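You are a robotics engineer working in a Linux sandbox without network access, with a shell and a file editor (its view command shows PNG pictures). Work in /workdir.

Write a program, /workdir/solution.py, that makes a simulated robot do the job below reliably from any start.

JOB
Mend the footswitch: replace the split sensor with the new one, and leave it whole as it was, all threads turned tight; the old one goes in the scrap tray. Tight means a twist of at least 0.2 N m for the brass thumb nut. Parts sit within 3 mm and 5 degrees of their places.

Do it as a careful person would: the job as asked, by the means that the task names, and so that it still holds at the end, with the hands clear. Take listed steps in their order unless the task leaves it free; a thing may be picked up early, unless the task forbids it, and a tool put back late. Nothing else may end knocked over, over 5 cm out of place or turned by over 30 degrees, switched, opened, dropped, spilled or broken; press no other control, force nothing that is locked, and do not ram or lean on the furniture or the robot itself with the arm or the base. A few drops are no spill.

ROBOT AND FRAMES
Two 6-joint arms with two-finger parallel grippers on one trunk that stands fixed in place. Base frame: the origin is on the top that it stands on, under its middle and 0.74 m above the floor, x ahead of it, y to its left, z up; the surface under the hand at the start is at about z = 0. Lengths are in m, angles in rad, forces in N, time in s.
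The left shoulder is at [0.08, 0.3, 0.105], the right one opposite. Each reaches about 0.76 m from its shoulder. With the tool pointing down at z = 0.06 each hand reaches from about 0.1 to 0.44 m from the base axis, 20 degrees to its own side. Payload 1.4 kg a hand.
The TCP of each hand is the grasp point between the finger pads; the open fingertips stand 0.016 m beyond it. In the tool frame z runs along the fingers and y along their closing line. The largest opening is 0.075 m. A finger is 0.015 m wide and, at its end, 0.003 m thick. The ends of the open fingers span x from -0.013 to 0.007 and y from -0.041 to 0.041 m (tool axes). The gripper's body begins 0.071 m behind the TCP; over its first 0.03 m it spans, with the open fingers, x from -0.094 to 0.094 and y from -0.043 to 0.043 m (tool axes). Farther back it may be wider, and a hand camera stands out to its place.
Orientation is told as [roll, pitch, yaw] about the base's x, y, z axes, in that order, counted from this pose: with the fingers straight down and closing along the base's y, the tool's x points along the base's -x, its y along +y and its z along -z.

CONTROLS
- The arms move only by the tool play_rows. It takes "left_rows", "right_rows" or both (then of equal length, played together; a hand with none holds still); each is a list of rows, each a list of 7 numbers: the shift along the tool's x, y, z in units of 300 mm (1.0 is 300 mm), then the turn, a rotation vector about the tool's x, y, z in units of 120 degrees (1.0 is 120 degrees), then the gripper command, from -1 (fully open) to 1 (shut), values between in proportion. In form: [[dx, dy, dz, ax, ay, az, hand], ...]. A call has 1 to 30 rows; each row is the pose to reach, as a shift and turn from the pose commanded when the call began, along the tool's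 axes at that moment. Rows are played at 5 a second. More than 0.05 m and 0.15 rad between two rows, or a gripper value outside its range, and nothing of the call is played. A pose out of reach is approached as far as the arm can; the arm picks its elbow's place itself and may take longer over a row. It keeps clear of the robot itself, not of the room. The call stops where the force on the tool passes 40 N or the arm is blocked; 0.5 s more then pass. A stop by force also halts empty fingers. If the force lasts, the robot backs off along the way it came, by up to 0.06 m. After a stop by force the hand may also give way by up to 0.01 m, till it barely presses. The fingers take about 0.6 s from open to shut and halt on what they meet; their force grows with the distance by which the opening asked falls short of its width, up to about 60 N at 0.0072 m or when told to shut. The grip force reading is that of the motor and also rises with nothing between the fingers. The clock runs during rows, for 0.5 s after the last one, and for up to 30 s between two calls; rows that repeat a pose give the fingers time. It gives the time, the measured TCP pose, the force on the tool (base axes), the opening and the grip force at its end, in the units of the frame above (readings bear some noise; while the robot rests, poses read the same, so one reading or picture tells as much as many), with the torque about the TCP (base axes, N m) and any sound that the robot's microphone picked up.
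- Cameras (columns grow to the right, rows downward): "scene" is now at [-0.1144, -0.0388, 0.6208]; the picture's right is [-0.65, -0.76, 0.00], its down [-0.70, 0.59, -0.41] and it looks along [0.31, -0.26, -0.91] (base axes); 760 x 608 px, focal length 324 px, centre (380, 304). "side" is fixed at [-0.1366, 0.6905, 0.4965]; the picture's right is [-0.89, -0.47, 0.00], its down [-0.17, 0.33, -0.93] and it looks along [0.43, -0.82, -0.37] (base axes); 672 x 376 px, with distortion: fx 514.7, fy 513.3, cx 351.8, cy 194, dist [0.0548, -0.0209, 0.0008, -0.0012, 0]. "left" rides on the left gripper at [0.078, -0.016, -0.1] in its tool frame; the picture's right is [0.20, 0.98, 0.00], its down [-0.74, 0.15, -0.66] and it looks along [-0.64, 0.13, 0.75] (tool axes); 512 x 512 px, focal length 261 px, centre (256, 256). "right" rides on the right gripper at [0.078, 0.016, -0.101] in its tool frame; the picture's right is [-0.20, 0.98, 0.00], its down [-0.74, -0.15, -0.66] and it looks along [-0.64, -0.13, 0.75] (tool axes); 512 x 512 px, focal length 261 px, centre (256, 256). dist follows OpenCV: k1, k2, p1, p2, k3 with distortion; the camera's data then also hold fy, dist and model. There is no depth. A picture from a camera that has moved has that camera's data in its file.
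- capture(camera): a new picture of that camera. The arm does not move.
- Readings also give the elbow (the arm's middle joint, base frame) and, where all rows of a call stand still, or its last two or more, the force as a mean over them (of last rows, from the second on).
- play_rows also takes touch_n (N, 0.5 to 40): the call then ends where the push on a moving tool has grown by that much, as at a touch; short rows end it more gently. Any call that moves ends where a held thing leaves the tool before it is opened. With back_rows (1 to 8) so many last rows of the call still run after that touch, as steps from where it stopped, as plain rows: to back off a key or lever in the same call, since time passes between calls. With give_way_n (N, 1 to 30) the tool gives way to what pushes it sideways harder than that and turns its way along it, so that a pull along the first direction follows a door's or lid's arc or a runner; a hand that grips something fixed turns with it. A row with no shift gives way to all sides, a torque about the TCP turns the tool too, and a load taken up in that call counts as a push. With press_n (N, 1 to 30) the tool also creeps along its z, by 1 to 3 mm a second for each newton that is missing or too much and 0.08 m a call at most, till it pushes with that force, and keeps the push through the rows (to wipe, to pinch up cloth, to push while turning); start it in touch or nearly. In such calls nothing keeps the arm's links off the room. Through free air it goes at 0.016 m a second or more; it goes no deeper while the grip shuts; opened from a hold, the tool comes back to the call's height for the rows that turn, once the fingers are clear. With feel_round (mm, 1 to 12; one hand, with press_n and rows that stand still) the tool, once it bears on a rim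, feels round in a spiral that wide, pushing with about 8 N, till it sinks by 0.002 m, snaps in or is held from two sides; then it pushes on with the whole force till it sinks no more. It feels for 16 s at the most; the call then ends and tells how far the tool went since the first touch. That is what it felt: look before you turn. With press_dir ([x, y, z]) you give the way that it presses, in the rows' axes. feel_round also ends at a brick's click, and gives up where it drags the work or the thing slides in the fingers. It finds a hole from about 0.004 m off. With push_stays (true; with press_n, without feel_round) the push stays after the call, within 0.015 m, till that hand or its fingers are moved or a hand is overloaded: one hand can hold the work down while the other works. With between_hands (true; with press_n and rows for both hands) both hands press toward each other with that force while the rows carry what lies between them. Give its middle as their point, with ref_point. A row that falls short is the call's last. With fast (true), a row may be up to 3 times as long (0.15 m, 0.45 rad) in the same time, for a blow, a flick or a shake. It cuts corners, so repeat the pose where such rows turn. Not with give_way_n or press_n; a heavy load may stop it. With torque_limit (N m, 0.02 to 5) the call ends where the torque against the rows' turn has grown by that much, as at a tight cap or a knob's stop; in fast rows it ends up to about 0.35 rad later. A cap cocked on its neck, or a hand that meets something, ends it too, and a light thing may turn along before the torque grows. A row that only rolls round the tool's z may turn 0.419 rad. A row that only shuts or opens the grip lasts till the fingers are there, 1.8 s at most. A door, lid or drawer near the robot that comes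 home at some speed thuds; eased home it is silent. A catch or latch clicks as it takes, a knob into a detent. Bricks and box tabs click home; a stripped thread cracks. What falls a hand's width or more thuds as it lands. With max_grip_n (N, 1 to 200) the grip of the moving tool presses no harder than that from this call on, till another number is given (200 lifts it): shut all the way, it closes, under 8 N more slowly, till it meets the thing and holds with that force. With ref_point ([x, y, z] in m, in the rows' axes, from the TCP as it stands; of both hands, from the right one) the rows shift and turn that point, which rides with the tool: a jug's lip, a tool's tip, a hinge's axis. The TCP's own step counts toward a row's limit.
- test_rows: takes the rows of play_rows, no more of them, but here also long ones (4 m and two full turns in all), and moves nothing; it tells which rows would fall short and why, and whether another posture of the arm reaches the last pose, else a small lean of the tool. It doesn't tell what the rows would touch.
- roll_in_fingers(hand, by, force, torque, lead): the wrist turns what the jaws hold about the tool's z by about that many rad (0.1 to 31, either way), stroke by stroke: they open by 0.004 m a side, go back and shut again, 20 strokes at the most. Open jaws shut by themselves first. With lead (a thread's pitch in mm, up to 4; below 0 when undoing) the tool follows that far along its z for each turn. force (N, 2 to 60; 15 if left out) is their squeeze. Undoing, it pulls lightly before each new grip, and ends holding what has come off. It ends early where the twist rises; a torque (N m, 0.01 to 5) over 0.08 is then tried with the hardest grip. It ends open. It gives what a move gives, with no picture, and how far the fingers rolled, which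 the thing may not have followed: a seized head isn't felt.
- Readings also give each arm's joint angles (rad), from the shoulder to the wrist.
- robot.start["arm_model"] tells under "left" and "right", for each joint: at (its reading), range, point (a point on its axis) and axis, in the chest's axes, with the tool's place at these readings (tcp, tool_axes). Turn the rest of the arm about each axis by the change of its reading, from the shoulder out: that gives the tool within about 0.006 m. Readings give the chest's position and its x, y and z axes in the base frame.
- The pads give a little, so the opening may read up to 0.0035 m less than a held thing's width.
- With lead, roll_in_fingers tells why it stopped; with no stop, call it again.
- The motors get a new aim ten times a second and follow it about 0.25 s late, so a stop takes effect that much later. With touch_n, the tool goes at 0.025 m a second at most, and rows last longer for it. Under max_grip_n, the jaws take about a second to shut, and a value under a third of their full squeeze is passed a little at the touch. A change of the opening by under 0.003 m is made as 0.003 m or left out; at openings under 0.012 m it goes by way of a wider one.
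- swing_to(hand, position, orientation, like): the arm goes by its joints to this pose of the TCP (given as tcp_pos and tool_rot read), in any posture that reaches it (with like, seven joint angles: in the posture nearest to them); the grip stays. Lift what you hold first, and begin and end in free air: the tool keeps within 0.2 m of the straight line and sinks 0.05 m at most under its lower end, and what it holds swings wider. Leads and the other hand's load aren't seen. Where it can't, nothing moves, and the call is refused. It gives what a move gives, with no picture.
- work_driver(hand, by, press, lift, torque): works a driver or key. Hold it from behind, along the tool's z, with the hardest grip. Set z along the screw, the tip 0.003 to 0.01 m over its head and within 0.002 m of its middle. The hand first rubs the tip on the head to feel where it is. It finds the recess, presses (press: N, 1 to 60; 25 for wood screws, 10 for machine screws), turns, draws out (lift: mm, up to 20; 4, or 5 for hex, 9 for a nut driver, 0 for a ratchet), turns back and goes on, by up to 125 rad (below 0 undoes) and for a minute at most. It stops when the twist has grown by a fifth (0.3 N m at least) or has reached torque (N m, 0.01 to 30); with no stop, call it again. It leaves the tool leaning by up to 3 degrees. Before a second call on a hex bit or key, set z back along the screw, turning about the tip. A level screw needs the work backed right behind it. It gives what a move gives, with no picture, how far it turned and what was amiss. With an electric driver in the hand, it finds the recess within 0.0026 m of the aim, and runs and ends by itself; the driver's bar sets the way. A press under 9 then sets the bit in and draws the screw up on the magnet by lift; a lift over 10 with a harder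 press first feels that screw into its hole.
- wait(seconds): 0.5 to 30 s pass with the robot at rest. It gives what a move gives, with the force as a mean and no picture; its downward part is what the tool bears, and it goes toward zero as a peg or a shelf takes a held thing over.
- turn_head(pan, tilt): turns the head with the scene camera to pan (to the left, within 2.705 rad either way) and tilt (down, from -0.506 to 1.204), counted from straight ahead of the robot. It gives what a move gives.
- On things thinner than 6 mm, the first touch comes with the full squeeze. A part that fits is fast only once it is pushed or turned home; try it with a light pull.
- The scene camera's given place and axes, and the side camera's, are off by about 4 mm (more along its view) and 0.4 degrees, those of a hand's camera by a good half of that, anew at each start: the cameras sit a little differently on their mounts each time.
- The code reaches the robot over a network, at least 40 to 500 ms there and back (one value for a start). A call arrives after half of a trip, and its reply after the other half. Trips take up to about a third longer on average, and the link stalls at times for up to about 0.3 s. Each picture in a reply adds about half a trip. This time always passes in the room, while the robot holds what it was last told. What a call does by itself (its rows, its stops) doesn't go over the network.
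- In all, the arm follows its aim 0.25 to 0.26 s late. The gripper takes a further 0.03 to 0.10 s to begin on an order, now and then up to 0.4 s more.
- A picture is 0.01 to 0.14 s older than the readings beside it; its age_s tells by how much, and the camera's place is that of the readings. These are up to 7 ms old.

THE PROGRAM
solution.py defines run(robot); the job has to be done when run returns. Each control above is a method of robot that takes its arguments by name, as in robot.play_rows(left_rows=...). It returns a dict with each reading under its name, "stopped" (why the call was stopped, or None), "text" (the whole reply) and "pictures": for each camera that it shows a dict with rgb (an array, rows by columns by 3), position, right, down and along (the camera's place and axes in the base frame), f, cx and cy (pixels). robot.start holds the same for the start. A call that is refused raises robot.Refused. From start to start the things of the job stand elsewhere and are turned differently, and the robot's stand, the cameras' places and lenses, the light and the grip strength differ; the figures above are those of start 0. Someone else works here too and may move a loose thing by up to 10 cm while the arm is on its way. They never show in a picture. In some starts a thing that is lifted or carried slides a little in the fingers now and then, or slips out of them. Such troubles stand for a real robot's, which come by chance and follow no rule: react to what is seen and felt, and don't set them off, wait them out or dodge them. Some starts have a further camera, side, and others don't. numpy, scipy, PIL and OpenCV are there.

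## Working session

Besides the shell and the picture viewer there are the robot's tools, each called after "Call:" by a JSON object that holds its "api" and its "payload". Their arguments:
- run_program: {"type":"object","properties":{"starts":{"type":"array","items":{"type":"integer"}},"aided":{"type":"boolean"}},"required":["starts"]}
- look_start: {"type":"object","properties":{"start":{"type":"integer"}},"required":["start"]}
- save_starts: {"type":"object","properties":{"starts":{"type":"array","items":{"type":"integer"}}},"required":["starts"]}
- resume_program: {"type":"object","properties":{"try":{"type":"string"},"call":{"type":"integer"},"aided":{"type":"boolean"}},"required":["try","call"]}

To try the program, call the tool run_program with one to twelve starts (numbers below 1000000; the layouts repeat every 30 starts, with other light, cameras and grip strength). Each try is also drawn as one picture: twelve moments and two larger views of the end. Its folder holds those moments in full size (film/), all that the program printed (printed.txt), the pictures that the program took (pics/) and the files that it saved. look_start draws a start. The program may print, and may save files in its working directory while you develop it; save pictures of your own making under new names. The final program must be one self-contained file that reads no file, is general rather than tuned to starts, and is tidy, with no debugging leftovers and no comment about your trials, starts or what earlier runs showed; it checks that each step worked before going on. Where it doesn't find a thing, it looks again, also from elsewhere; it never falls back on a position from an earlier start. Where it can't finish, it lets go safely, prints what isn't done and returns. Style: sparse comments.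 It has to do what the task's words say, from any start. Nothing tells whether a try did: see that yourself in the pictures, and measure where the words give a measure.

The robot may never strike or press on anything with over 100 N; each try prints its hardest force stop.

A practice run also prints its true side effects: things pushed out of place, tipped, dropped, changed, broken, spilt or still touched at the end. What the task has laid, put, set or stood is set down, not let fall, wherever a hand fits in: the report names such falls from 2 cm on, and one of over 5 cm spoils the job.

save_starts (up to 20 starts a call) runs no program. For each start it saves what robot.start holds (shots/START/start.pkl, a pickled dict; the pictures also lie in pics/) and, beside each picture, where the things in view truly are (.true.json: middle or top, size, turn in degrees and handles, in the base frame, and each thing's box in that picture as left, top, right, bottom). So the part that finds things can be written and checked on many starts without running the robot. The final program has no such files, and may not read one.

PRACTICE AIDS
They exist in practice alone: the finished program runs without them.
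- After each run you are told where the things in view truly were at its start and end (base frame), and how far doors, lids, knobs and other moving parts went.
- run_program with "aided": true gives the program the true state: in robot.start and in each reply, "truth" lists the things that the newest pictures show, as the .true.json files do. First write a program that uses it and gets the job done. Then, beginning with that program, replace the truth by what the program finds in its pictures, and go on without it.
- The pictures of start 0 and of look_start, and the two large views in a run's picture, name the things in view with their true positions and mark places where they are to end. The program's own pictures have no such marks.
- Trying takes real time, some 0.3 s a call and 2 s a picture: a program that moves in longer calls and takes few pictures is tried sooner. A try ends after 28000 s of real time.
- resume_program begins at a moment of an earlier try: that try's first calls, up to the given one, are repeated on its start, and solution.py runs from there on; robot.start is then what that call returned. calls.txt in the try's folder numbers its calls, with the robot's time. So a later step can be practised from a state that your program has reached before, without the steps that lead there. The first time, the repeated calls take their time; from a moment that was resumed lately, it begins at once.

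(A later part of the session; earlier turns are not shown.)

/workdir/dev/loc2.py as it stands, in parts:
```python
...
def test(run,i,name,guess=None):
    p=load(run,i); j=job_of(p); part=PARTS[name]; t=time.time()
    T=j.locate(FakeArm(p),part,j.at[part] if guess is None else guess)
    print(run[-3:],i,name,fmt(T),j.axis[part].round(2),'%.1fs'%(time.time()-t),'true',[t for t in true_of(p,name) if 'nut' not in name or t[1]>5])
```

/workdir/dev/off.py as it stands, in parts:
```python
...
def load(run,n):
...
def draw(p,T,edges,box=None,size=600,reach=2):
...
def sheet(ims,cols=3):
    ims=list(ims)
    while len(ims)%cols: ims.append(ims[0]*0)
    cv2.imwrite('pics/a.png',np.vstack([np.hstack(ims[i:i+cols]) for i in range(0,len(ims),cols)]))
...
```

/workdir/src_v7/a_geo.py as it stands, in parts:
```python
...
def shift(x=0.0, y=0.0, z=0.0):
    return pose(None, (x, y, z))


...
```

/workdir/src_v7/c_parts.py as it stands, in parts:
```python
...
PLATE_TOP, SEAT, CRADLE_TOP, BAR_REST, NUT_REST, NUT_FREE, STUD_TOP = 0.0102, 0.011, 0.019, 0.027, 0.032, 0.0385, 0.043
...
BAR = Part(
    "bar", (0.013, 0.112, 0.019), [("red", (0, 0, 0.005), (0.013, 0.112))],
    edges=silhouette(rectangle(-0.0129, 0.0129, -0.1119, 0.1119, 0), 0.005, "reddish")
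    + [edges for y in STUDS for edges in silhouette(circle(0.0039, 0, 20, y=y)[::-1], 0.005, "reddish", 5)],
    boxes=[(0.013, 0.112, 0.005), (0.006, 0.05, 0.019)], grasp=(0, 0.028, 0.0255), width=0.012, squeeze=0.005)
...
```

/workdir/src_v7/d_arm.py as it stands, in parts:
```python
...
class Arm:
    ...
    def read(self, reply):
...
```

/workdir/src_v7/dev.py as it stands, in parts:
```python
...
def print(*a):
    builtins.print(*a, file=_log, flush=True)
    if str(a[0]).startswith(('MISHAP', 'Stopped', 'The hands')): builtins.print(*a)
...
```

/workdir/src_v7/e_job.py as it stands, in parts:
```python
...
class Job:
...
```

```bash
cd /workdir; cat src/d_arm.py src/dev.py
```

```text
# ---------------------------------------------------------------- an arm with its camera

class Arm:
    """One arm. Poses are true ones in the mount's frame; the joints' errors are learnt by eye."""

    FRICTION = np.array([0.0055, 0.007, 0.007, 0.004, 0.005, 0.0055])
    PLAY = np.array([0.003, 0.002, 0.002, 0.003, 0.003, 0.003])

    def __init__(self, robot, hand, things):
        self.robot, self.hand, self.things, self.mount = robot, hand, things, np.eye(4)
        model = robot.start["arm_model"][hand]
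        chest = np.array(robot.start["chest position"])
        self.moving = [i for i, axis in enumerate(model["axis"]) if any(axis)]
        self.home, self.limits, self.points, self.axes = (
            np.array(model[key], float)[self.moving] for key in ("at", "range", "point", "axis"))
        self.points += chest
        self.axes /= norm(self.axes, axis=1, keepdims=True)
        self.tool = pose(Rotation.from_matrix(np.array(model["tool_axes"]).T).as_matrix(), model["tcp"] + chest)
        self.read(robot.start)
        self.aim = self.q.copy()
        self.opening, self.load, self.held = OPEN, None, None
        self.woken = self.sighted = False
        self.eye = inv(self.fk(self.q)) @ Picture(robot.start["pictures"][hand]).pose
        # Unknowns: six joint offsets, the mount's x, y and yaw, and six joints' play at present.
        self.errors = np.zeros(15)
        self.spread = np.diag(np.r_[[0.04] * 6, 0.01, 0.01, 0.03, self.PLAY] ** 2)
        self.seen_at = self.q.copy()

    def fk(self, q, jacobian=False):
        T, axes, points = np.eye(4), [], []
        for axis, point, angle in zip(self.axes, self.points, q - self.home):
            axes.append(T[:3, :3] @ axis)
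            points.append(apply(T, point))
            R = rodrigues(axis * angle)
            T = T @ pose(R, point - R @ point)
        T = T @ self.tool
        if jacobian:
            return T, np.c_[np.cross(axes, T[:3, 3] - points), axes].T
        return T

    def ik(self, T, q):
        """Joint angles near q for a pose in the base frame, or None."""
        for _ in range(40):
            now, J = self.fk(q, True)
            miss = np.r_[T[:3, 3] - now[:3, 3], untwist(pose(T[:3, :3] @ now[:3, :3].T))[3:]]
            if abs(miss).max() < 2e-6:
                return q
            step = np.linalg.solve(J.T @ J + 1e-6 * np.eye(6), J.T @ miss)
            q = q + step / max(1, abs(step).max() / 0.4)
        return None

    def read(self, reply):
        self.reply = reply
        turn = Rotation.from_euler("xyz", reply[self.hand + "_tool_rot"]).as_matrix() @ DOWN
        rough = np.array(reply[self.hand + "_joint angles"])[self.moving]
        q = self.ik(pose(turn, reply[self.hand + "_tcp_pos"]), rough)
        self.q = rough if q is None else q
        self.width = reply[self.hand + "_width"]
        return reply

    def base(self, errors=None):
        """The mount's frame in the base frame."""
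        e = self.errors if errors is None else errors
        return self.mount @ level(e[6], e[7], 0, e[8])

    def where(self, q=None, errors=None):
        e = self.errors if errors is None else errors
        return inv(self.base(e)) @ self.fk((self.q if q is None else q) + e[:6] + e[9:])

    def joints_for(self, T, margin=0.03):
        """The readings at which the tool truly is at T, or None if it is out of reach."""
        T = self.base() @ T
        out = self.outward(T[:3, 3] - 0.044 * T[:3, 0])
        azimuth = np.arctan2(out[1], out[0])
        roll = wrap(heading(T) - azimuth) * np.sign(self.axes[5, 2])
        q = self.ik(T, np.array([azimuth * self.axes[0, 2], 0.3, 1.6, 1.2, 1.57, roll]))
        if q is None:
            return None
        q = q - self.errors[:6] - self.errors[9:]
        return q if (q > self.limits[:, 0] + margin).all() and (q < self.limits[:, 1] - margin).all() else None

    def play(self, path, widths=None, **options):
        """Commands these joint angles, one row for each, with one opening or one for each row."""
        widths = np.broadcast_to(self.opening if widths is None else widths, len(path))
        origin = inv(self.fk(self.aim))
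        steps = [untwist(origin @ self.fk(q)) for q in path]
        rows = [np.r_[s[:3] / 0.3, s[3:] / np.radians(120), 1 - 2 * w / OPEN].tolist() for s, w in zip(steps, widths)]
        reply = self.read(self.robot.play_rows(**{self.hand + "_rows": rows}, **options))
        self.aim, self.opening = path[-1].copy(), widths[-1]
        halted = reply["stopped"] or any("out of reach" in key for key in reply)
        note("play", self, len(rows), options)  # dev
        if halted:
            self.restart()
        if self.load and not self.grips():
            raise Mishap("the %s slipped out" % self.load.name)
        if halted:
            raise Mishap("the %s arm was stopped" % self.hand)

    def restart(self):
        """After a stop the commanded pose is unknown, so the arm is told to be where it is."""
        self.aim = self.q.copy()
        with contextlib.suppress(self.robot.Refused):
            self.read(self.robot.swing_to(
                hand=self.hand, position=self.reply[self.hand + "_tcp_pos"],
                orientation=self.reply[self.hand + "_tool_rot"], like=self.reply[self.hand + "_joint angles"]))
            note("play", self, 0, "restart")  # dev

    def against_friction(self, path, insist=False):
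        """Leads each joint by its friction in the way that it last has to go; with insist, by its lag if that is more."""
        led, at, way = [], self.q, np.zeros(6)
        for q in path:
            moves = abs(q - at) > 0.0015
            way, at = np.where(moves, np.sign(q - at), way), np.where(moves, q, at)
            led.append(q + way * np.clip(insist * way * (self.aim - self.q), self.FRICTION, 0.02))
        return led

    def move(self, T, opening=None, pace=0.03, insist=False):
        """Moves to the true pose T by at most pace a row, in a straight line unless that passes the arm's foot."""
        goal = self.joints_for(T, margin=-0.06)
        if goal is None:
            raise Mishap("a pose is out of the %s arm's reach" % self.hand)
        a, b = self.fk(self.aim), self.fk(goal)
        turn = (goal - self.aim)[[0, 5]] @ np.sign(self.axes[[0, 5], 2])
        turn += wrap(heading(b) - heading(a) - turn)
        tilt = untwist(inv(level(0, 0, 0, turn) @ a) @ b)[3:]
        count = int(np.ceil(max(1, norm(b[:3, 3] - a[:3, 3]) / pace, (abs(turn) + norm(tilt)) / 0.12)))
        nearest = min(norm(self.outward(a[:3, 3])), norm(self.outward(b[:3, 3])), 0.18)
        path, q = [], self.aim
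        for s in np.arange(1, count + 1) / count:
            R = rodrigues([0, 0, s * turn]) @ a[:3, :3] @ rodrigues(s * tilt)
            point = a[:3, 3] + s * (b[:3, 3] - a[:3, 3])
            point[:2] += self.outward(point) * max(0, nearest / norm(self.outward(point)) - 1)
            q = self.ik(pose(R, point), q)
            if q is None:
                path = np.linspace(self.aim, goal, 2 * count + 1)[1:]
                break
            q = np.clip(q, self.limits[:, 0] + 0.01, self.limits[:, 1] - 0.01)
            path.append(q)
        path = self.against_friction(path, insist)
        for k in range(0, len(path), 28):
            self.play(path[k:k + 28], opening)

    def travel(self, T, opening=None):
        """Goes to T over whatever stands on the mount."""
        now = self.where()
        if apart(now, T) > 0.008 or abs(wrap(heading(now) - heading(T))) > 0.15:
            height = 0.078
            if self.load:
                height = CARRY + now[2, 3] - apply(now @ self.held, self.load.ends)[:, 2].min()
            self.rise(height)
            if T[2, 3] < height - 0.003:
                self.move(raised(T, height), opening)
        self.move(T, opening, pace=0.03 if apart(self.where(), T) > 0.008 else 0.015)

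    def hover(self, T, opening=None):
        """Goes to T, over the mount, and makes sure of it by a look."""
        for _ in range(3):
            self.travel(T, opening)
            picture = self.look()
            if picture.mounted and apart(self.where(), T) < 0.008:
                return picture
        raise Mishap("the %s hand has lost sight of the footswitch" % self.hand)

    def rise(self, height=0.08):
        now = self.where()
        if now[2, 3] < height - 0.003:
            self.move(raised(now, height), pace=0.012)

    def outward(self, point):
        """The level way from the arm's foot to a point of the base frame."""
        return point[:2] - self.points[0, :2]

    def reaches(self, T):
        """Whether the hand gets to T, and over it, and keeps clear of the arm's foot."""
        tool = self.base() @ T
        out = self.outward(tool[:3, 3])
        turn = abs(wrap(heading(tool) - np.arctan2(out[1], out[0])))
        if norm(out) < 0.128 + 0.016 * turn or norm(self.outward((tool @ self.eye)[:3, 3])) < 0.096:
            return False
        return all(self.joints_for(raised(T, z), margin=0.06) is not None for z in (T[2, 3], 0.08))

    def rest_pose(self, radius=0.22):
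        """The hand drawn in towards its shoulder, on the side away from the other arm."""
        x, y, _ = self.points[0]
        azimuth = np.sign(y) * 0.3
        return inv(self.base()) @ downward(x + radius * np.cos(azimuth), y + radius * np.sin(azimuth), 0.125, azimuth)

    def yaw_range(self, y):
        """How far the hand can be turned either way over the stud at y."""
        out = self.outward(apply(self.base(), [0, y, 0]))
        middle = np.arctan2(out[1], out[0]) - heading(self.base())
        ends = []
        for way in (-1, 1):
            turn = 1.0
            while turn < 2.2 and self.joints_for(downward(0, y, 0.055, middle + way * (turn + 0.05)), 0.05) is not None:
                turn += 0.05
            ends.append(middle + way * turn)
        return ends

    def arc(self, y, z0, z1, yaw0, yaw1, rate=0.42):
        """Joint angles that turn the hand about the stud at y, easing in and out."""
        count = int(np.ceil(abs(yaw1 - yaw0) / rate)) + 1
        steps = np.minimum(1, np.minimum(np.arange(count) + 1, count - np.arange(count)) / 2)
        path = [self.joints_for(downward(0, y, z0 + s * (z1 - z0), yaw0 + s * (yaw1 - yaw0)), margin=0.02)
                for s in np.cumsum(steps) / steps.sum()]
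        if any(q is None for q in path):
            raise Mishap("the %s hand cannot turn there" % self.hand)
        return path

    def way_back(self, y, z, yaw0, yaw1):
        """Joint angles that turn the open hand back round a nut, hopping over the bar."""
        high = z + 0.0035
        return self.arc(y, z, high, yaw0, yaw0) + self.arc(y, high, high, yaw0, yaw1) + self.arc(y, high, z, yaw1, yaw1)

    def stroke(self, y, z0, z1, yaw0, yaw1, squeeze, back=True, rate=0.42):
        """Grips a nut and turns it; with back, lets go and turns the hand back."""
        path = self.arc(y, z0, z1, yaw0, yaw1, rate)
        count = len(path)
        path = self.against_friction(path + (self.way_back(y, z1, yaw1, yaw0) if back else []))
        path = [self.aim] + path[:count] + [path[count - 1]] * 2 * back + path[count:]
        self.play(path, [squeeze if k <= count + 1 else CLEAR for k in range(len(path))], fast=True)
        if apart(self.where(), shift(0, y)) > 0.007 or (back and abs(self.twist()) > 0.35):
            raise Mishap("the %s hand caught on something" % self.hand)

    def twist(self):
        return self.reply[self.hand + "_ft_torque"][2]

    def pull(self):
        return -self.reply[self.hand + "_wrist_force"][2]

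    def grip(self, opening):
        self.play([self.aim], opening)

    def grips(self):
        return self.reply[self.hand + "_gripper_force"] > 4 and self.width > self.opening + 0.0007

    def spans(self, part):
        return abs(self.width + 0.0015 - part.width) < 0.0028

    def take(self, part, T):
        """Notes that the shut fingers hold a part that lay at T."""
        if not (self.grips() and self.spans(part)):
            raise Mishap("the fingers missed the %s" % part.name)
        picture = self.look()
        lay = inv(self.where() @ inv(part.hold)) @ T
        held = inv(part.hold) @ twist([0, lay[1, 3], lay[2, 3], np.arctan2(-lay[1, 2], lay[2, 2]), 0, 0])
        self.load, self.held = part, inv(self.where()) @ aligned(self.where() @ held, self.things[part])
        return self.see_load(picture, (0.001, 0.002, 0.0003, 0.003, 0.003, 0) if part.round else
                             (0.001, 0.002, 0.001, 0.01, 0.01, 0.01))

    def see_load(self, picture, loose=(0.0005, 0.001, 0.0001, 0.001, 0.001, 0.002)):
        """Measures how the part lies in the fingers, and gives its pose. While it is carried it may have slid."""
        part, tool = self.load, self.where()
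        T, share = refine(picture, tool @ self.held, loose, part.stages(5, 3, 2, 2))
        if T[2, 3] > CARRY - 0.006:
            slid, better = refine(picture, tool @ self.held, (0.001, 0.003 if part.round else 0.005, 0.004, 0.04, 0.01, 0.01),
                                  part.stages(14, 9, 5, 3, 2, 2))
            if better > share + 0.15:
                T, share = slid, better
        if share > 0.35:
            self.held = inv(tool) @ T
        note("  held", inv(part.hold @ self.held), round(share, 2), tool @ self.held)  # dev
        return tool @ self.held

    def let_go(self):
        """Opens the fingers and gives the place of what they held."""
        part, T = self.load, self.where() @ self.held
        self.load = None
        self.grip(max(part.width, self.width) + 0.013)
        return T

    def snap(self):
        picture = Picture(self.robot.capture(camera=self.hand)["pictures"][self.hand])
        to_camera = inv(self.eye)
        picture.pose = self.where() @ self.eye
        picture.cover(to_camera, HAND_BODY)
        for side in (1, -1):
            corners = finger_outline(self.width, side)
            picture.cover(to_camera, corners[:5])
            root = corners[5] + [0, 0.02 * side, -0.03]
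            picture.cover(to_camera, [corners[0], corners[4], corners[5], root, root - [0, 0.035 * side, 0]])
        return picture

    def calibrate_eye(self):
        """Finds the camera's true place on the hand from the outline of the open fingers."""
        picture = Picture(self.robot.capture(camera=self.hand)["pictures"][self.hand])
        outlines = [Edges(finger_outline(self.width, side)[::-side], "dark", 3, step=0.002, closed=False)
                    for side in (1, -1)]
        x, _, good, seen = fit(picture, lambda x: inv(self.eye @ twist(x)), np.diag(np.repeat([0.003, 0.003], 3) ** 2),
                               [(outlines, reach) for reach in (14, 9, 5, 3, 2, 2)])
        note("eye", x, good, seen)  # dev
        if good > 0.5 * seen:
            self.eye = self.eye @ twist(x)
        return good > 0.5 * seen

    def learn(self, picture, stages, T=np.eye(4), loose=(0,) * 6, moved=None):
        """Corrects the arm's errors by a part that lies within loose of T. Gives the part's pose, or None.

        moved is the mount's rough pose, if it is not where it was thought to be.
        """
        start = np.zeros(21)
        if moved is not None:
            start[6:9] = *moved[:2, 3], heading(moved)
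        turned = abs(self.q - self.seen_at)
        drift = np.r_[[0.004 * norm(turned)] * 6, [0.0002 + norm(start[6:8]) + 0.2 * abs(start[8])] * 3,
                      self.PLAY * (0.3 + np.minimum(1, turned / 0.006))]
        drift[8] *= 4
        spread = block_diag(self.spread + np.diag(drift ** 2), np.diag(np.maximum(loose, 1e-6) ** 2))

        def place(x):
            return inv(self.where(errors=self.errors + x[:15]) @ self.eye) @ T @ twist(x[15:])

        # Few edges tell the place along the mount, so the fit is begun from three.
        fits = [fit(picture, place, spread, stages, start + along * np.eye(21)[7]) for along in (0, 0.006, -0.006)]
        x, spread, good, seen = max(fits, key=lambda f: f[2] - 0.3 * f[0] @ np.linalg.solve(spread, f[0]))
        note("sight", self, x[:15], good, seen)  # dev
        across = sum(picture.matches(place(x), edges.only(abs(edges.along[:, 0]) > 0.9)) for edges in stages[-1][0])
        if good < max(40, 0.4 * seen) or (moved is not None and (good < 0.55 * seen or across < 12)):
            return None
        self.errors += x[:15]
        self.spread, self.seen_at = spread[:15, :15], self.q.copy()
        picture.pose = self.where() @ self.eye
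        return T @ twist(x[15:])

    def solids(self, but=None):
        """The parts of the job as boxes, where they are thought to be."""
        places = {**self.things, self.load: self.where() @ self.held} if self.load else self.things
        return [(T, box) for part, T in places.items() if T is not None and part not in (but, TRAY) for box in part.boxes]

    def look(self):
        """Takes a picture and, where it shows the mount, corrects the arm's errors by it."""
        picture = self.snap()
        hidden = picture.hidden.copy()
        if self.load:
            picture.cover(inv(self.eye) @ self.held, self.load.corners, 3)

        def sight(*reaches, moved=None):
            eye = apply(inv(shift() if moved is None else moved), picture.pose[:3, 3])
            patch, label, plate, box = (edges.only(edges.clearance(eye, self.solids()) > 0.0015)
                                        for edges in (LABEL_PATCH, *MOUNT.edges))
            stages = [([patch, box][:1 + (reach <= 10)], reach) for reach in reaches]
            stages += [([label, box], 6)] + [([label, plate, box], reach) for reach in (3, 2, 2)]
            return self.learn(picture, stages, moved=moved) is not None

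        if norm(self.q - self.seen_at) > 0.5:
            picture.mounted = self.sighted and (sight(16, 10) or sight() or sight(40, 25, 15, 10))
        else:
            picture.mounted = self.sighted and (sight() or sight(16, 10) or sight(40, 25, 15, 10))
        if not picture.mounted:
            T, share = spot(picture, BARE_MOUNT, (0, 0, 0), 0.13, np.radians(np.arange(-44, 45, 4)))
            picture.mounted = share > 0.25 and sight(40, 25, 15, 10, moved=T)
        self.sighted |= picture.mounted
        picture.hidden = hidden
        keep(self, picture)  # dev
        return picture

import pickle, os
np.set_printoptions(precision=2, suppress=True, linewidth=200)
KEPT = []
import builtins
_log = open('log.txt', 'w')
def print(*a):
    builtins.print(*a, file=_log, flush=True)
    if str(a[0]).startswith(('MISHAP', 'Stopped', 'The hands')): builtins.print(*a)
def fmt(T):
    e = Rotation.from_matrix(T[:3, :3] @ (DOWN if T[2, 2] < 0 else np.eye(3))).as_euler('xyz')
    return '[%.1f %.1f %.1f|%.1f %.1f %.1f]' % (*(T[:3, 3] * 1000), *np.degrees(e))
def note(kind, *a):
    if kind == 'MISHAP':
        import traceback; print('MISHAP', *a); print(traceback.format_exc()[-500:])
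    elif kind == 'play':
        s = a[0]; r = s.reply
        print('  %.0fs play' % r['time'], s.hand[0], a[1], a[2] or '', fmt(s.where()), 'aim-q', ((s.aim - s.q) * 1000).round(), 'w%.1f' % (s.width * 1000), 'F', r[s.hand + '_wrist_force'], 'M', r[s.hand + '_ft_torque'][2], 'G', r[s.hand + '_gripper_force'], r['stopped'] or '', extra(r))
    elif kind == 'sight':
        s = a[0]; print('  sight', fmt(s.where(errors=s.errors + a[1])), 'was', fmt(s.where()), a[2:])
    else:
        print(kind, *[fmt(x) if isinstance(x, np.ndarray) and x.shape == (4, 4) else x * 1000 if isinstance(x, np.ndarray) else x for x in a])
def extra(r):
    return [l for l in r['text'].split('\n') if not l.startswith(('time', 'left_', 'right_', 'chest', 'head pan', 'left joints allow', 'right joints allow'))] or ''
def keep(arm, picture):
    n = len(KEPT); KEPT.append(n)
    os.makedirs('k', exist_ok=True)
    pickle.dump(dict(rgb=picture.rgb.astype(np.uint8), pose=picture.pose, eye=arm.eye, q=arm.q, width=arm.width, errors=arm.errors.copy(), hand=arm.hand, time=arm.reply['time'], mounted=picture.mounted, hidden=picture.hidden, f=picture.f, truth=getattr(arm.robot, 'last_truth', None), base=arm.base(), at={p.name: T for p, T in arm.things.items()}, held=arm.held, load=arm.load and arm.load.name), open('k%03d.pkl' % n, 'wb'))
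    print('  pic', n, truths(arm))
def truths(arm):
    out = []
    for t in getattr(arm.robot, 'last_truth', []):
        if t['name'] in ('sensor', 'split sensor', 'red pressure bar', 'brass thumb nut', 'sensor mount') and (t['foot_top_z'][1] > 0.05 or t['tilt']):
            out.append('%s %s yaw %s tilt %s z %s' % (t['name'], t['centre'], t['yaw'], t['tilt'], t['foot_top_z']))
    return '; '.join(out)
def truth(robot, reply, name):
    return [t for t in reply['truth'] if t['name'] == name]

class Counting:
    def __init__(self, robot, n=0):
        self._r, self.n = robot, n
    def __getattr__(self, name):
        a = getattr(self._r, name)
        if not callable(a) or name == 'Refused':
            return a
        def f(**k):
            self.n += 1
            r = a(**k)
            if 'truth' in r: self.last_truth = r['truth']
            return r
        return f
import time as _time
_T0 = _time.time()
SHORT = dict(zip(["find the footswitch", "take off the left nut", "take off the right nut", "take off the bar", "scrap the split sensor", "fit the new sensor", "put back the bar", "put back and tighten the left nut", "put back and tighten the right nut"], "survey undo0 undo1 baroff scrap new baron nut0 nut1".split()))
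def checkpoint(job, name):
    name = SHORT.get(name, name)
    arms = [{k: v for k, v in a.__dict__.items() if k not in ('robot', 'things')} for a in job.arms]
    for a in arms: a['load'] = a['load'] and a['load'].name
    for a in arms: a['reply'] = {k: v for k, v in a['reply'].items() if k != 'pictures'}
    pickle.dump(({p.name: T for p, T in job.at.items()}, job.head, arms, job.robot.n), open('cp_%s.pkl' % name, 'wb'))
    print('=== checkpoint', name, 'call', job.robot.n, 'sim', max(a['reply']['time'] for a in arms), 'real %.0f' % (_time.time() - _T0))
    return name == STOP
def restore(robot, path):
    at, head, arms, n = pickle.load(open(path, 'rb'))
    parts = {p.name: p for p in (*NUTS, BAR, NEW, OLD, TRAY)}
    job = Job.__new__(Job); job.robot = Counting(robot, n); job.arms = []; job.head = head; job.axis = dict.fromkeys((*NUTS, BAR, NEW, OLD, TRAY), UP)
    job.at = {parts[k]: T for k, T in at.items()}
    for a in arms:
        arm = Arm.__new__(Arm); arm.__dict__.update(a); arm.robot = job.robot; arm.things = job.at; arm.load = parts.get(a['load']); job.arms.append(arm)
    job.arm = job.arms[0]
    return job
def dev_begin(job, robot, steps):
    if RESUME:
        return restore(robot, '/workdir/runs/%s/cp_%s.pkl' % RESUME), steps[[SHORT[s[0]] for s in steps].index(RESUME[1]) + 1:]
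    return Job(Counting(robot)), steps
DROP = ()
_play, _dropped, _rng, _step = Arm.play, set(), np.random.default_rng(), [0]
def _dropping(self, path, widths=None, **options):
    if self.load and any(d in self.load.name for d in DROP) and not options and (self.load.name, _step[0]) not in _dropped:
        a, b = self.where() @ self.held, self.where(path[-1]) @ self.held
        if min(a[2, 3], b[2, 3]) > 0.04 and apart(a, b) > 0.02:
            _dropped.add((self.load.name, _step[0]))
            near = [k for k in range(len(path)) if abs((self.where(path[k]) @ self.held)[1, 3]) < 0.22] or [0]
            k = int(_rng.choice(near)); path = path[:k + 2]
            widths = [self.opening] * k + [self.load.width + 0.008] * (len(path) - k)
            print('DROP', self.load.name, fmt(self.where(path[k]) @ self.held))
    return _play(self, path, widths, **options)
Arm.play = _dropping
_checkpoint = checkpoint
def checkpoint(job, name):
    _step[0] += 1
    return _checkpoint(job, name)
```

```bash
cd /workdir; sed -n 620,740p runs/034_start122/log.txt | cut -c1-200; cat dev/loc2.py; cat dev/off.py
```

```text
  refine [-7.1 15.5 17.5|1.7 64.0 1.5] 84 149
  refine [4.6 17.1 17.2|1.1 -50.5 -1.0] 74 149
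  refine [4.6 17.8 17.1|2.0 -50.6 -1.7] 73 146
  refine [-7.2 14.2 21.0|-0.3 68.7 -0.1] 92 154
  refine [-7.2 14.2 19.6|0.6 67.0 0.6] 86 152
  refine [11.7 16.0 22.9|-4.4 87.2 -4.5] 64 157
  refine [11.8 15.2 24.1|-11.7 87.7 -11.6] 59 158
  refine [-7.3 14.1 26.9|-1.1 -50.5 1.2] 74 159
  refine [-6.9 13.3 27.6|-1.6 -49.5 1.6] 65 157
  refine [3.1 15.6 32.5|-1.5 42.3 -1.2] 90 156
  refine [2.7 13.3 34.9|0.1 39.2 0.2] 97 151
  refine [-0.4 -35.3 14.9|-0.8 -9.6 -0.1] 58 172
  refine [-1.3 -35.3 17.1|-1.1 0.4 0.4] 72 172
  refine [-7.0 -34.8 16.4|-0.7 62.8 -0.4] 93 171
  refine [-7.0 -34.7 16.5|-0.7 62.9 -0.5] 89 172
  refine [4.9 -35.3 17.1|0.9 -52.6 -0.8] 75 175
  refine [4.8 -35.3 17.1|1.5 -52.4 -1.3] 65 172
  refine [-7.3 -36.1 22.7|0.2 71.6 0.3] 81 170
  refine [-7.2 -37.5 23.1|0.0 71.6 0.2] 74 166
  refine [11.0 -34.5 19.8|1.0 84.8 0.8] 75 180
  refine [10.9 -33.4 19.2|2.8 84.6 2.7] 62 183
  refine [-6.7 -34.7 27.2|0.3 -48.8 -0.1] 71 176
  refine [-4.1 -34.7 29.8|0.6 -38.5 -0.3] 82 170
  refine [5.3 -36.8 28.9|1.2 56.7 0.9] 84 172
  refine [5.3 -36.6 29.5|1.9 56.6 1.4] 74 170
  320s play r 2  [-0.2 17.5 48.0|-0.3 1.1 -90.1] aim-q [ 8.  3.  6. -2.  1.  9.] w35.5 F [0.6, -2.2, 1.3] M 0.02 G 0.0  
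  322s play r 1  [-0.1 18.5 47.3|-0.5 1.1 -89.9] aim-q [ 2. -2.  7. -1.  1.  7.] w25.2 F [-1.1, -0.2, 0.5] M 0.02 G 56.3  
  322s play r 1  [-0.1 18.5 47.3|-0.5 1.1 -89.9] aim-q [ 2. -2.  7. -1.  1.  7.] w25.2 F [-0.2, -0.5, 1.2] M -0.01 G 56.1  
  324s play r 2  [-0.2 17.6 54.0|-0.7 1.1 -89.8] aim-q [  4. -12.  -9.   8.  -0.   1.] w11.5 F [0.9, 0.0, -2.6] M -0.01 G 47.2  
  325s play r 3  [-0.4 19.7 73.6|-0.8 1.1 -89.6] aim-q [ -1. -11.  -9.   6.  -0.   4.] w11.5 F [0.1, 0.2, -2.4] M 0.01 G 46.9  
  sight [-0.3 19.0 73.3|-0.8 1.0 -89.8] was [-0.4 19.7 73.6|-0.8 1.1 -89.6] (197, 232)
  pic 41 red pressure bar [0.255, -0.289, 0.06] yaw -90.0 tilt 0 z [0.05, 0.07]
  refine [-0.4 -8.4 49.1|1.2 0.4 -0.0] 37 113
  refine [-0.8 -8.1 47.5|1.3 0.4 -0.1] 48 114
  held [-0.1 -0.2 -1.7|-0.2 0.4 0.3] 0.33 [-0.4 -8.4 49.1|1.2 0.4 -0.1]
  sight [-0.3 19.0 73.4|-0.8 1.0 -89.8] was [-0.3 19.0 73.3|-0.8 1.0 -89.8] (204, 233)
  pic 42 red pressure bar [0.255, -0.289, 0.06] yaw -90.0 tilt 0 z [0.05, 0.07]
  refine [-5.5 -36.8 13.0|-0.2 -2.4 -2.2] 30 89
  refine [-5.4 -36.8 13.9|-0.1 -3.3 -2.3] 24 89
  refine [-12.8 -37.3 16.1|0.3 55.2 0.4] 41 88
  refine [-12.8 -37.3 16.2|0.1 55.7 0.3] 40 89
  refine [3.7 -37.2 15.9|0.2 -57.6 -0.6] 31 93
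  refine [3.9 -37.7 15.9|0.4 -59.6 -0.9] 34 91
  refine [-15.5 -36.1 21.1|1.1 77.2 1.2] 41 98
  refine [-15.4 -36.1 21.1|1.1 76.6 1.2] 34 94
  refine [5.3 -36.9 22.0|-0.3 73.3 -1.4] 37 94
  refine [4.8 -36.9 22.6|-0.2 68.7 -0.9] 32 96
  refine [-15.5 -38.4 26.4|-0.2 -54.7 0.4] 44 94
  refine [-15.3 -38.6 26.4|-0.2 -53.7 0.4] 41 91
  refine [4.7 -38.2 25.2|0.0 66.3 -0.4] 41 94
  refine [5.0 -38.2 24.9|0.6 68.4 -0.1] 32 92
  refine [-5.1 -23.9 12.7|-0.4 -1.6 -2.2] 27 96
  refine [-5.0 -23.6 13.2|-0.5 -3.1 -2.2] 25 96
  refine [-12.7 -23.8 16.1|0.2 53.9 0.4] 40 95
  refine [-12.5 -23.8 16.1|0.3 52.8 0.5] 35 95
  refine [3.5 -24.0 16.2|0.3 -55.6 -0.4] 35 104
  refine [3.6 -23.8 16.8|0.1 -55.3 -0.2] 32 100
  refine [-15.3 -24.0 21.6|0.1 76.7 0.3] 43 110
  refine [-15.0 -23.8 21.6|0.1 75.1 0.3] 38 104
  refine [5.5 -26.3 22.5|-0.5 73.1 -1.5] 35 103
  refine [5.0 -26.5 22.9|-0.6 69.7 -1.4] 35 101
  refine [-15.4 -25.9 26.2|-0.3 -53.8 0.6] 45 102
  refine [-15.1 -26.0 26.5|-0.8 -52.7 1.1] 38 95
  refine [4.3 -23.8 25.3|0.3 63.2 -0.1] 41 104
  refine [4.4 -23.9 25.4|0.6 63.5 0.2] 33 103
  refine [-5.9 -49.8 12.9|-0.1 -3.0 -2.2] 28 85
  refine [-5.9 -49.8 13.8|0.1 -3.5 -2.4] 25 85
  refine [-13.0 -48.6 15.3|0.9 55.4 0.8] 43 80
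  refine [-12.9 -48.6 15.3|1.0 55.1 0.9] 41 80
  refine [3.8 -51.2 16.3|0.1 -58.0 -0.4] 42 83
  refine [3.9 -51.6 16.4|0.4 -58.7 -0.7] 39 84
  refine [-15.8 -51.5 22.3|-0.9 80.7 -0.7] 35 84
  refine [-15.7 -51.5 22.3|-0.9 80.2 -0.6] 33 82
  refine [6.4 -52.2 22.0|-3.8 86.6 -5.9] 30 86
  refine [6.6 -52.0 23.7|-11.4 86.4 -13.5] 24 83
  refine [-15.8 -49.8 25.7|0.1 -55.4 0.1] 41 83
  refine [-15.7 -49.9 25.7|0.1 -54.7 0.2] 35 84
  refine [4.2 -49.3 24.5|0.6 63.7 0.1] 42 87
  refine [4.3 -49.3 24.5|1.0 63.9 0.5] 38 87
  refine [-2.9 -9.5 12.1|0.3 -1.2 -0.4] 50 110
  refine [-2.8 -8.8 12.4|0.6 -3.6 -0.5] 45 111
  refine [-13.2 -15.1 16.5|0.1 57.7 0.4] 41 99
  refine [-13.2 -15.2 16.6|0.1 57.8 0.3] 38 99
  refine [3.3 -14.2 16.5|0.4 -54.6 -0.5] 31 107
  refine [3.5 -14.8 16.7|0.8 -55.5 -0.8] 35 105
  refine [-15.3 -14.4 22.1|0.3 77.2 0.6] 46 120
  refine [-14.8 -14.6 22.3|-0.1 74.8 0.2] 41 112
  refine [7.2 -10.9 21.1|0.1 77.6 -0.1] 31 104
  refine [7.2 -10.9 21.1|0.1 77.5 -0.1] 30 102
  refine [-15.4 -16.1 26.6|-0.2 -54.2 0.5] 50 110
  refine [-15.0 -17.3 27.2|-0.9 -52.9 1.2] 37 102
  refine [4.4 -14.8 26.6|0.5 62.8 0.3] 40 109
  refine [4.3 -15.4 26.8|1.5 62.6 1.2] 36 106
  refine [-6.3 -63.2 13.5|-0.0 -1.9 -2.2] 33 82
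  refine [-6.3 -63.2 13.9|0.0 -2.9 -2.3] 22 81
  refine [-12.7 -62.8 16.0|0.2 55.4 0.3] 39 71
  refine [-12.7 -62.8 16.0|0.3 55.3 0.4] 34 72
  refine [3.6 -62.3 16.3|-0.3 -54.7 0.4] 39 82
  refine [3.6 -62.3 16.3|-0.1 -55.1 0.2] 33 80
  refine [-16.7 -62.8 21.7|0.6 84.2 0.7] 31 82
  refine [-16.7 -62.8 21.7|0.6 84.2 0.8] 25 79
  refine [5.8 -62.5 21.6|-2.2 85.9 -4.4] 24 80
  refine [6.1 -62.4 21.8|-2.5 85.9 -4.5] 22 80
  refine [-16.3 -63.0 25.8|0.0 -57.9 0.1] 34 78
  refine [-16.2 -63.3 26.0|-0.2 -57.9 0.4] 31 76
  refine [4.2 -62.8 25.0|0.5 63.0 0.2] 41 80
  refine [4.2 -62.8 25.0|1.0 63.1 0.7] 37 78
  332s play r 4  [95.5 27.3 69.1|-0.7 -0.2 -89.8] aim-q [  8.  17. -29.  11.   6.   7.] w11.5 F [-2.7, 1.2, -2.0] M 0.0 G 47.2  
  333s play r 1  [96.6 27.7 42.9|-0.5 -0.3 -89.7] aim-q [  6.  15. -10.   3.  -1.   1.] w11.5 F [-0.5, 0.4, 0.6] M 0.03 G 47.3  
  334s play r 1  [97.2 27.8 29.5|-0.6 -0.3 -89.7] aim-q [-0.  9. -8.  6. -1.  1.] w11.5 F [-0.3, -0.1, 0.7] M 0.02 G 46.8  
  334s play r 1  [99.6 27.2 25.1|-0.5 -0.3 -89.7] aim-q [ 2.  4. -3.  0. -1.  2.] w11.5 F [0.3, 0.6, 0.2] M 0.04 G 47.1  
  335s play r 1  [99.1 29.7 22.5|-0.2 0.4 -89.7] aim-q [ 6. 13.  2. -2. 11.  5.] w11.5 F [0.2, -1.1, 1.2] M -0.04 G 47.1  
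  336s play r 1  [99.1 28.4 21.0|-0.1 0.3 -89.9] aim-q [  4.  19.   5. -10.  14.   0.] w11.5 F [1.1, 0.2, 6.6] M -0.06 G 46.2  
  338s play r 1  [99.5 29.4 21.8|-0.1 0.5 -89.9] aim-q [  2.  19.   8. -13.  18.  -1.] w25.5 F [0.7, -0.6, -0.1] M 0.02 G 0.0  
  340s play r 6  [99.0 28.9 78.0|-0.5 0.6 -90.1] aim-q [ -3. -13.  -9.   5.  -3.  -0.] w25.5 F [-1.1, 0.1, -1.3] M 0.0 G 0.0  
  340s play r 1  [100.0 29.3 84.4|-0.2 0.1 -89.8] aim-q [  2. -12.  -6.   4.   7.   6.] w25.5 F [-0.2, -0.8, -0.7] M -0.02 G 0.1  
MISHAP the bar had fallen over
Traceback (most recent call last):
  File "solution.py", line 1346, in attempt
    return step(*args)
  File "solution.py", line 1487, in set_aside
exec(open('dev/off.py').read()); exec(open('src/e_job.py').read())
class FakeArm:
    def __init__(s,p): s.p=p
    def look(s): s.p.mounted=True; return s.p
def job_of(p):
    j=Job.__new__(Job); j.at={PARTS[k]:T for k,T in p.k['at'].items()}; j.axis=dict.fromkeys(j.at,UP); return j
def true_of(p,name):
    m={'bar':'red pressure bar','new sensor':'sensor','left nut':'brass thumb nut','right nut':'brass thumb nut'}.get(name,name)
    o=np.array([0.257,-0.29,0]) if p.k['base'][1,3]<-0.1 else np.array([0.207,0.06,0])
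    return [(((np.array(t['centre'])-o)*1000).round(),t['tilt']) for t in p.k['truth'] if t['name']==m]
def test(run,i,name,guess=None):
    p=load(run,i); j=job_of(p); part=PARTS[name]; t=time.time()
    T=j.locate(FakeArm(p),part,j.at[part] if guess is None else guess)
    print(run[-3:],i,name,fmt(T),j.axis[part].round(2),'%.1fs'%(time.time()-t),'true',[t for t in true_of(p,name) if 'nut' not in name or t[1]>5])
import sys,pickle,json,time,numpy as np,cv2
for f in ('a_geo','b_edges','c_parts','d_arm'): exec(open(f'src/{f}.py').read())
np.set_printoptions(precision=2,suppress=True,linewidth=200)
def fmt(T):
    if T is None: return 'None'
    e = Rotation.from_matrix(T[:3, :3] @ (DOWN if T[2, 2] < 0 else np.eye(3))).as_euler('xyz')
    return '[%.1f %.1f %.1f|%.1f %.1f %.1f]' % (*(T[:3, 3] * 1000), *np.degrees(e))
QUIET=False
def note(kind,*a):
    if not QUIET: print(kind,*[fmt(x) if isinstance(x,np.ndarray) and x.shape==(4,4) else x for x in a])
def load(run,n):
    k=pickle.load(open(f'runs/{run}/k{n:03d}.pkl','rb')); P=k['pose']
    p=Picture(dict(f=k.get('f',261.1),cx=k['rgb'].shape[1]/2,cy=k['rgb'].shape[0]/2,right=P[:3,0],down=P[:3,1],along=P[:3,2],position=P[:3,3],rgb=k['rgb']))
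    if 'hidden' in k: p.hidden=k['hidden'].copy()
    else:
        c=inv(k['eye']); p.cover(c,HAND_BODY)
        for side in (1,-1):
            corners=finger_outline(k['width'],side); p.cover(c,corners[:5]); root=corners[5]+[0,0.02*side,-0.03]
            p.cover(c,[corners[0],corners[4],corners[5],root,root-[0,0.035*side,0]])
    p.tool=P@inv(k['eye']); p.k=k
    return p
def draw(p,T,edges,box=None,size=600,reach=2):
    V=inv(p.pose)@T
    pts=np.concatenate([p.project(V,e.points) for e in edges]); pts=pts[p.shows(pts)] if p.shows(pts).any() else pts
    if box is None:
        c=(pts.min(0)+pts.max(0))/2; h=(pts.max(0)-pts.min(0)).max()/2+12; box=(c[0]-h,c[1]-h,2*h)
    S=size/box[2]
    im=cv2.warpAffine(np.ascontiguousarray(p.rgb[...,::-1]).astype(np.uint8),np.array([[S,0,-box[0]*S],[0,S,-box[1]*S]]),(size,size),flags=cv2.INTER_CUBIC)
    for e in edges:
        P,u,n,_=p.find_edges(V,e,reach); m=p.project(V,P)
        for a,b,nn in zip(m,u,n):
            ok=abs((a-b)@nn)<0.7
            cv2.circle(im,tuple(((a-box[:2])*S).astype(int)),2,(0,255,0) if ok else (255,0,255),-1)
            if not ok: cv2.line(im,tuple(((a-box[:2])*S).astype(int)),tuple(((b-box[:2])*S).astype(int)),(255,0,255),1)
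    return im
def sheet(ims,cols=3):
    ims=list(ims)
    while len(ims)%cols: ims.append(ims[0]*0)
    cv2.imwrite('pics/a.png',np.vstack([np.hstack(ims[i:i+cols]) for i in range(0,len(ims),cols)]))
PARTS={p.name:p for p in (*NUTS,BAR,NEW,OLD,TRAY)}
def solids_of(p):
    at={PARTS[k]:T for k,T in p.k['at'].items()}
    if p.k['load']: at[PARTS[p.k['load']]]=p.tool@p.k['held']
    return [(T,b) for part,T in at.items() if T is not None and part is not TRAY for b in part.boxes]
def prep(run,n):
    p=load(run,n)
    if p.k['load']: p.cover(inv(p.k['eye'])@p.k['held'],PARTS[p.k['load']].corners,3)
    return p
```

```bash
cd /workdir; sed -n 380,625p runs/034_start122/log.txt | grep -n "pic \|spot\|play\|checkpoint" | cut -c1-200; cat > /tmp/t.py <<'E'
exec(open('dev/loc2.py').read())
_t=Job.tumbled
Job.tumbled=lambda *a,**k:None
for i in (38,39,40):
    try: test('034_start122',i,'bar')
    except Exception as e: print(e)
ims=[]
for i in (38,39,40):
    p=load('034_start122',i); ims.append(draw(p,shift(z=BAR_REST),BAR.edges,box=(0,0,512)))
sheet(ims)
E
python3 /tmp/t.py
```

```text
18:  246s play r 6  [97.7 11.7 49.4|0.4 -38.9 -90.2] aim-q [  2.  10. -14.   9.   5.   0.] w44.0 F [-2.6, -1.5, -0.7] M 0.02 G 0.0  
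19:  247s play r 1  [97.5 9.8 34.6|0.4 -38.7 -90.1] aim-q [-2. 17. -6. 10.  2.  2.] w44.0 F [-0.2, 0.1, -0.1] M -0.04 G 0.1  
20:  248s play r 2  [97.8 10.3 15.7|-0.1 -39.2 -90.2] aim-q [ 5.  3.  9. -9.  3. -1.] w44.0 F [-1.0, 0.0, 0.2] M -0.03 G 0.1  
21:  249s play r 1  [95.2 10.3 15.1|-1.0 -39.2 -89.3] aim-q [  4.   3.   5. -14.   5.   4.] w25.2 F [0.1, 1.0, 2.6] M 0.0 G 12.0  
22:  250s play r 3  [98.1 10.5 33.4|-0.8 -38.9 -89.6] aim-q [ -3. -18.  -1.  -1.  -2.  -3.] w25.2 F [-2.0, -0.9, -1.0] M 0.01 G 11.6  
23:  254s play r 12  [98.0 -9.1 36.8|0.1 38.2 -89.9] aim-q [ -7.  11. -10.  12. -16.  -9.] w25.2 F [-1.8, 2.6, -0.9] M -0.02 G 11.6  
24:  255s play r 2  [97.6 -6.4 27.5|0.1 39.1 -89.9] aim-q [  2.  19.   7. -15.   8.   4.] w25.2 F [-1.5, -0.7, 3.5] M 0.06 G 11.9  
25:  256s play r 1  [100.2 -6.7 26.5|1.2 38.9 -89.3] aim-q [ 1. 21.  3.  4. 13.  1.] w44.4 F [-0.1, 0.2, 0.7] M 0.0 G 0.0  
26:  256s play r 1  [96.5 -8.4 35.0|-0.2 39.4 -90.4] aim-q [  0. -13. -19.  15.  10.  -3.] w44.4 F [0.9, 0.8, -3.1] M -0.04 G 0.0  
27:  260s play r 12  [99.5 12.3 34.3|0.4 -38.6 -90.0] aim-q [ 4.  8. -9. 15.  8. 10.] w44.4 F [0.6, -0.4, 0.8] M 0.05 G 0.0  
28:  261s play r 2  [98.5 10.4 21.0|-0.2 -38.9 -90.1] aim-q [-3.  2.  9. -4. -3. -7.] w44.4 F [0.0, -0.4, 0.4] M -0.03 G 0.0  
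29:  262s play r 1  [98.8 10.7 21.0|-0.1 -38.8 -90.1] aim-q [-3.  2. 10. -3. -2. -6.] w26.3 F [1.1, 0.4, 1.4] M 0.0 G 21.7  
30:  263s play r 3  [98.6 11.0 32.7|-0.3 -38.9 -90.0] aim-q [  6. -16.  -5.   6.   7.   3.] w26.3 F [2.3, 0.8, -1.9] M 0.01 G 21.6  
31:  266s play r 12  [98.6 -10.5 36.7|0.1 38.1 -89.7] aim-q [ -4.   7.  -3.   8. -19.  -5.] w26.3 F [-1.5, 1.2, -0.7] M 0.04 G 21.2  
32:  268s play r 3  [98.5 -6.7 24.9|0.2 39.6 -89.9] aim-q [  4.  20.  16. -30.  16.   9.] w26.3 F [0.2, -1.0, 4.7] M 0.01 G 22.0  
33:  269s play r 1  [100.5 -7.0 26.6|0.9 39.7 -89.5] aim-q [  5.  22.  21. -29.  22.  10.] w44.0 F [0.1, -0.5, -0.3] M -0.03 G 0.1  
34:  270s play r 1  [99.1 -8.7 36.6|-0.3 39.0 -90.2] aim-q [  0. -17.  -1.   4.   5.   5.] w44.0 F [-0.5, -0.7, -1.4] M 0.03 G 0.0  
35:  272s play r 6  [98.3 -0.8 83.3|-0.1 -0.1 -90.1] aim-q [  4.  -9. -11.   9.   2.   2.] w44.0 F [1.1, -0.5, 0.3] M 0.05 G 0.0  
52:  276s play r 18  [97.9 -1.0 82.4|-0.0 0.4 30.3] aim-q [  4. -12.   2.   0.   2.  -2.] w38.1 F [2.8, 0.2, 0.4] M -0.03 G 0.0  
54:  pic 31 
55:  spot right nut [100.2 -2.7 0.0|0.0 0.0 0.0] 1.0
58:  278s play r 4  [99.0 -1.6 36.0|0.1 -0.1 29.6] aim-q [-4.  8.  6. -3. -2.  1.] w38.1 F [-0.2, 0.6, 1.3] M 0.03 G 0.0  
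60:  pic 32 
61:  spot right nut [101.0 -1.7 -0.0|0.0 0.0 0.0] 1.02
64:  280s play r 2  [99.3 -3.9 20.1|-0.2 0.1 29.8] aim-q [-1.  7.  7. -4.  0.  1.] w38.1 F [0.5, 0.2, 0.3] M -0.03 G 0.1  
65:  281s play r 1  [98.8 -3.5 20.1|-0.1 0.3 29.8] aim-q [-1.  6.  8. -7.  2.  0.] w25.5 F [-1.7, 0.0, 1.2] M -0.04 G 16.8  
67:  pic 33 
70:  283s play r 2  [98.6 -2.2 25.3|0.3 0.7 29.9] aim-q [ -4. -18.  -7.   7.  -0.  -1.] w25.5 F [-1.1, -1.0, -2.5] M 0.01 G 16.1  
71:  285s play r 7  [99.2 -3.9 64.7|0.2 0.5 29.6] aim-q [ -4. -16. -11.  12.  -1.  -1.] w25.5 F [0.0, 0.4, -1.1] M -0.04 G 16.2  
73:  pic 34 brass thumb nut [0.356, -0.292, 0.051] yaw -144.0 tilt 0 z [0.044, 0.058]
77:  286s play r 1  [100.1 -3.2 67.5|0.2 0.4 29.7] aim-q [ -2. -10.  -6.   6.  -0.   0.] w25.5 F [-0.5, 0.5, -0.7] M 0.03 G 16.1  
78:  288s play r 5  [33.5 -112.9 65.0|-0.3 0.5 -0.3] aim-q [ 2. -8. -6.  8. -1.  8.] w25.5 F [1.9, -0.2, -0.3] M 0.05 G 16.9  
80:  pic 35 brass thumb nut [0.291, -0.402, 0.052] yaw -174.0 tilt 0 z [0.045, 0.059]
84:  290s play r 3  [35.1 -109.6 36.8|0.1 0.2 0.2] aim-q [ 4.  8. -2.  4. -3. -3.] w25.5 F [0.0, -0.6, 0.8] M 0.02 G 16.0  
85:  291s play r 1  [34.8 -111.6 30.2|-0.1 0.5 -0.3] aim-q [-2.  2.  2.  3.  1.  3.] w25.5 F [0.3, 1.5, 0.4] M 0.03 G 16.3  
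86:  292s play r 1  [35.4 -110.0 30.1|-0.1 0.5 0.0] aim-q [  2.  10.  14. -17.  -9.  -9.] w25.5 F [-1.0, 0.7, 2.4] M 0.02 G 16.4  
87:  294s play r 1  [35.0 -110.1 30.6|-0.1 0.5 0.0] aim-q [  3.  12.  14. -19.  -9.  -8.] w39.6 F [0.1, -1.1, 0.8] M 0.01 G 0.1  
88:  295s play r 5  [34.3 -111.1 78.7|-0.3 0.9 -0.0] aim-q [ -4. -12.  -8.   4.   1.   6.] w39.6 F [0.1, 1.5, -0.7] M 0.0 G 0.2  
89:=== checkpoint undo1 call 151 sim 295.2 real 556
90:  299s play r 14  [0.1 27.6 98.7|0.1 0.0 -89.9] aim-q [ 8. -6.  1. 11.  5.  9.] w35.5 F [1.7, -0.1, 1.5] M 0.0 G 0.0  
92:  pic 36 
93:  spot bar [0.0 0.0 27.0|0.0 0.0 0.0] 0.93
169:  307s play r 3  [-0.2 27.9 67.9|0.1 0.1 -89.9] aim-q [-4. 11.  4. -3. -4. -4.] w35.5 F [0.0, 1.4, 1.2] M 0.03 G 0.0  
171:  pic 37 
172:  spot bar [0.4 -0.1 27.0|0.0 0.0 0.0] 0.92
175:  309s play r 2  [0.3 28.7 76.6|-0.1 0.2 -89.9] aim-q [  3.  -8. -12.  10.   5.   4.] w35.5 F [0.2, -0.2, -0.7] M 0.02 G 0.0  
176:  310s play r 1  [0.5 16.0 77.8|0.1 1.5 -90.5] aim-q [-11.  -1.   1.   1. -11. -13.] w35.5 F [-0.2, 0.8, -0.9] M -0.03 G 0.0  
177:  310s play r 1  [0.3 14.9 63.4|-0.4 1.7 -90.6] aim-q [-3. -3.  9. -4. -8. -6.] w35.5 F [-0.3, 0.9, 1.0] M -0.05 G 0.1  
179:  pic 38 
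180:  spot bar [-0.3 -5.1 22.7|0.0 0.0 0.0] 0.93
183:  312s play r 1  [1.0 21.4 66.7|0.0 0.1 -89.9] aim-q [ 10. -10. -11.  10.   7.  11.] w35.5 F [1.2, -0.5, -1.9] M 0.01 G 0.1  
185:  pic 39 
186:  spot bar [0.7 0.1 27.0|0.0 0.0 0.0] 0.92
189:  314s play r 1  [1.0 15.4 63.3|0.4 1.4 -90.1] aim-q [-1.  1.  4.  4. -3. -1.] w35.5 F [-0.7, 0.5, 0.8] M -0.03 G 0.0  
191:  pic 40 
192:  spot bar [-0.3 -5.2 22.0|0.0 0.0 0.0] 0.93
  spot bar [-0.3 -5.1 22.7|0.0 0.0 0.0] 0.93
  refine [-0.2 -7.3 23.2|1.0 0.0 -0.2] 116 201
  refine [0.7 -5.9 27.0|-0.0 0.0 0.1] 81 197
122 38 bar [0.7 -5.9 27.0|-0.0 0.0 0.1] [0. 0. 1.] 0.3s true [(array([-1.,  0., 37.]), 0)]
  spot bar [0.7 0.1 27.0|0.0 0.0 0.0] 0.92
  refine [0.4 -0.8 25.6|-0.2 0.1 0.1] 86 198
  refine [-0.3 -11.2 22.0|1.4 -0.0 -0.2] 115 208
122 39 bar [-0.3 -11.2 22.0|1.4 -0.0 -0.2] [0. 0. 1.] 0.4s true [(array([-1.,  0., 37.]), 0)]
  spot bar [-0.3 -5.2 22.0|0.0 0.0 0.0] 0.93
  refine [-0.2 -8.8 22.9|1.3 0.1 -0.2] 112 206
  refine [-0.3 -18.4 21.7|2.2 -0.1 -0.3] 122 208
  refine [0.4 -0.8 25.6|-0.1 0.2 0.1] 89 195
122 40 bar [-0.2 -8.8 22.9|1.3 0.1 -0.2] [0. 0. 1.] 0.4s true [(array([-1.,  0., 37.]), 0)]
```

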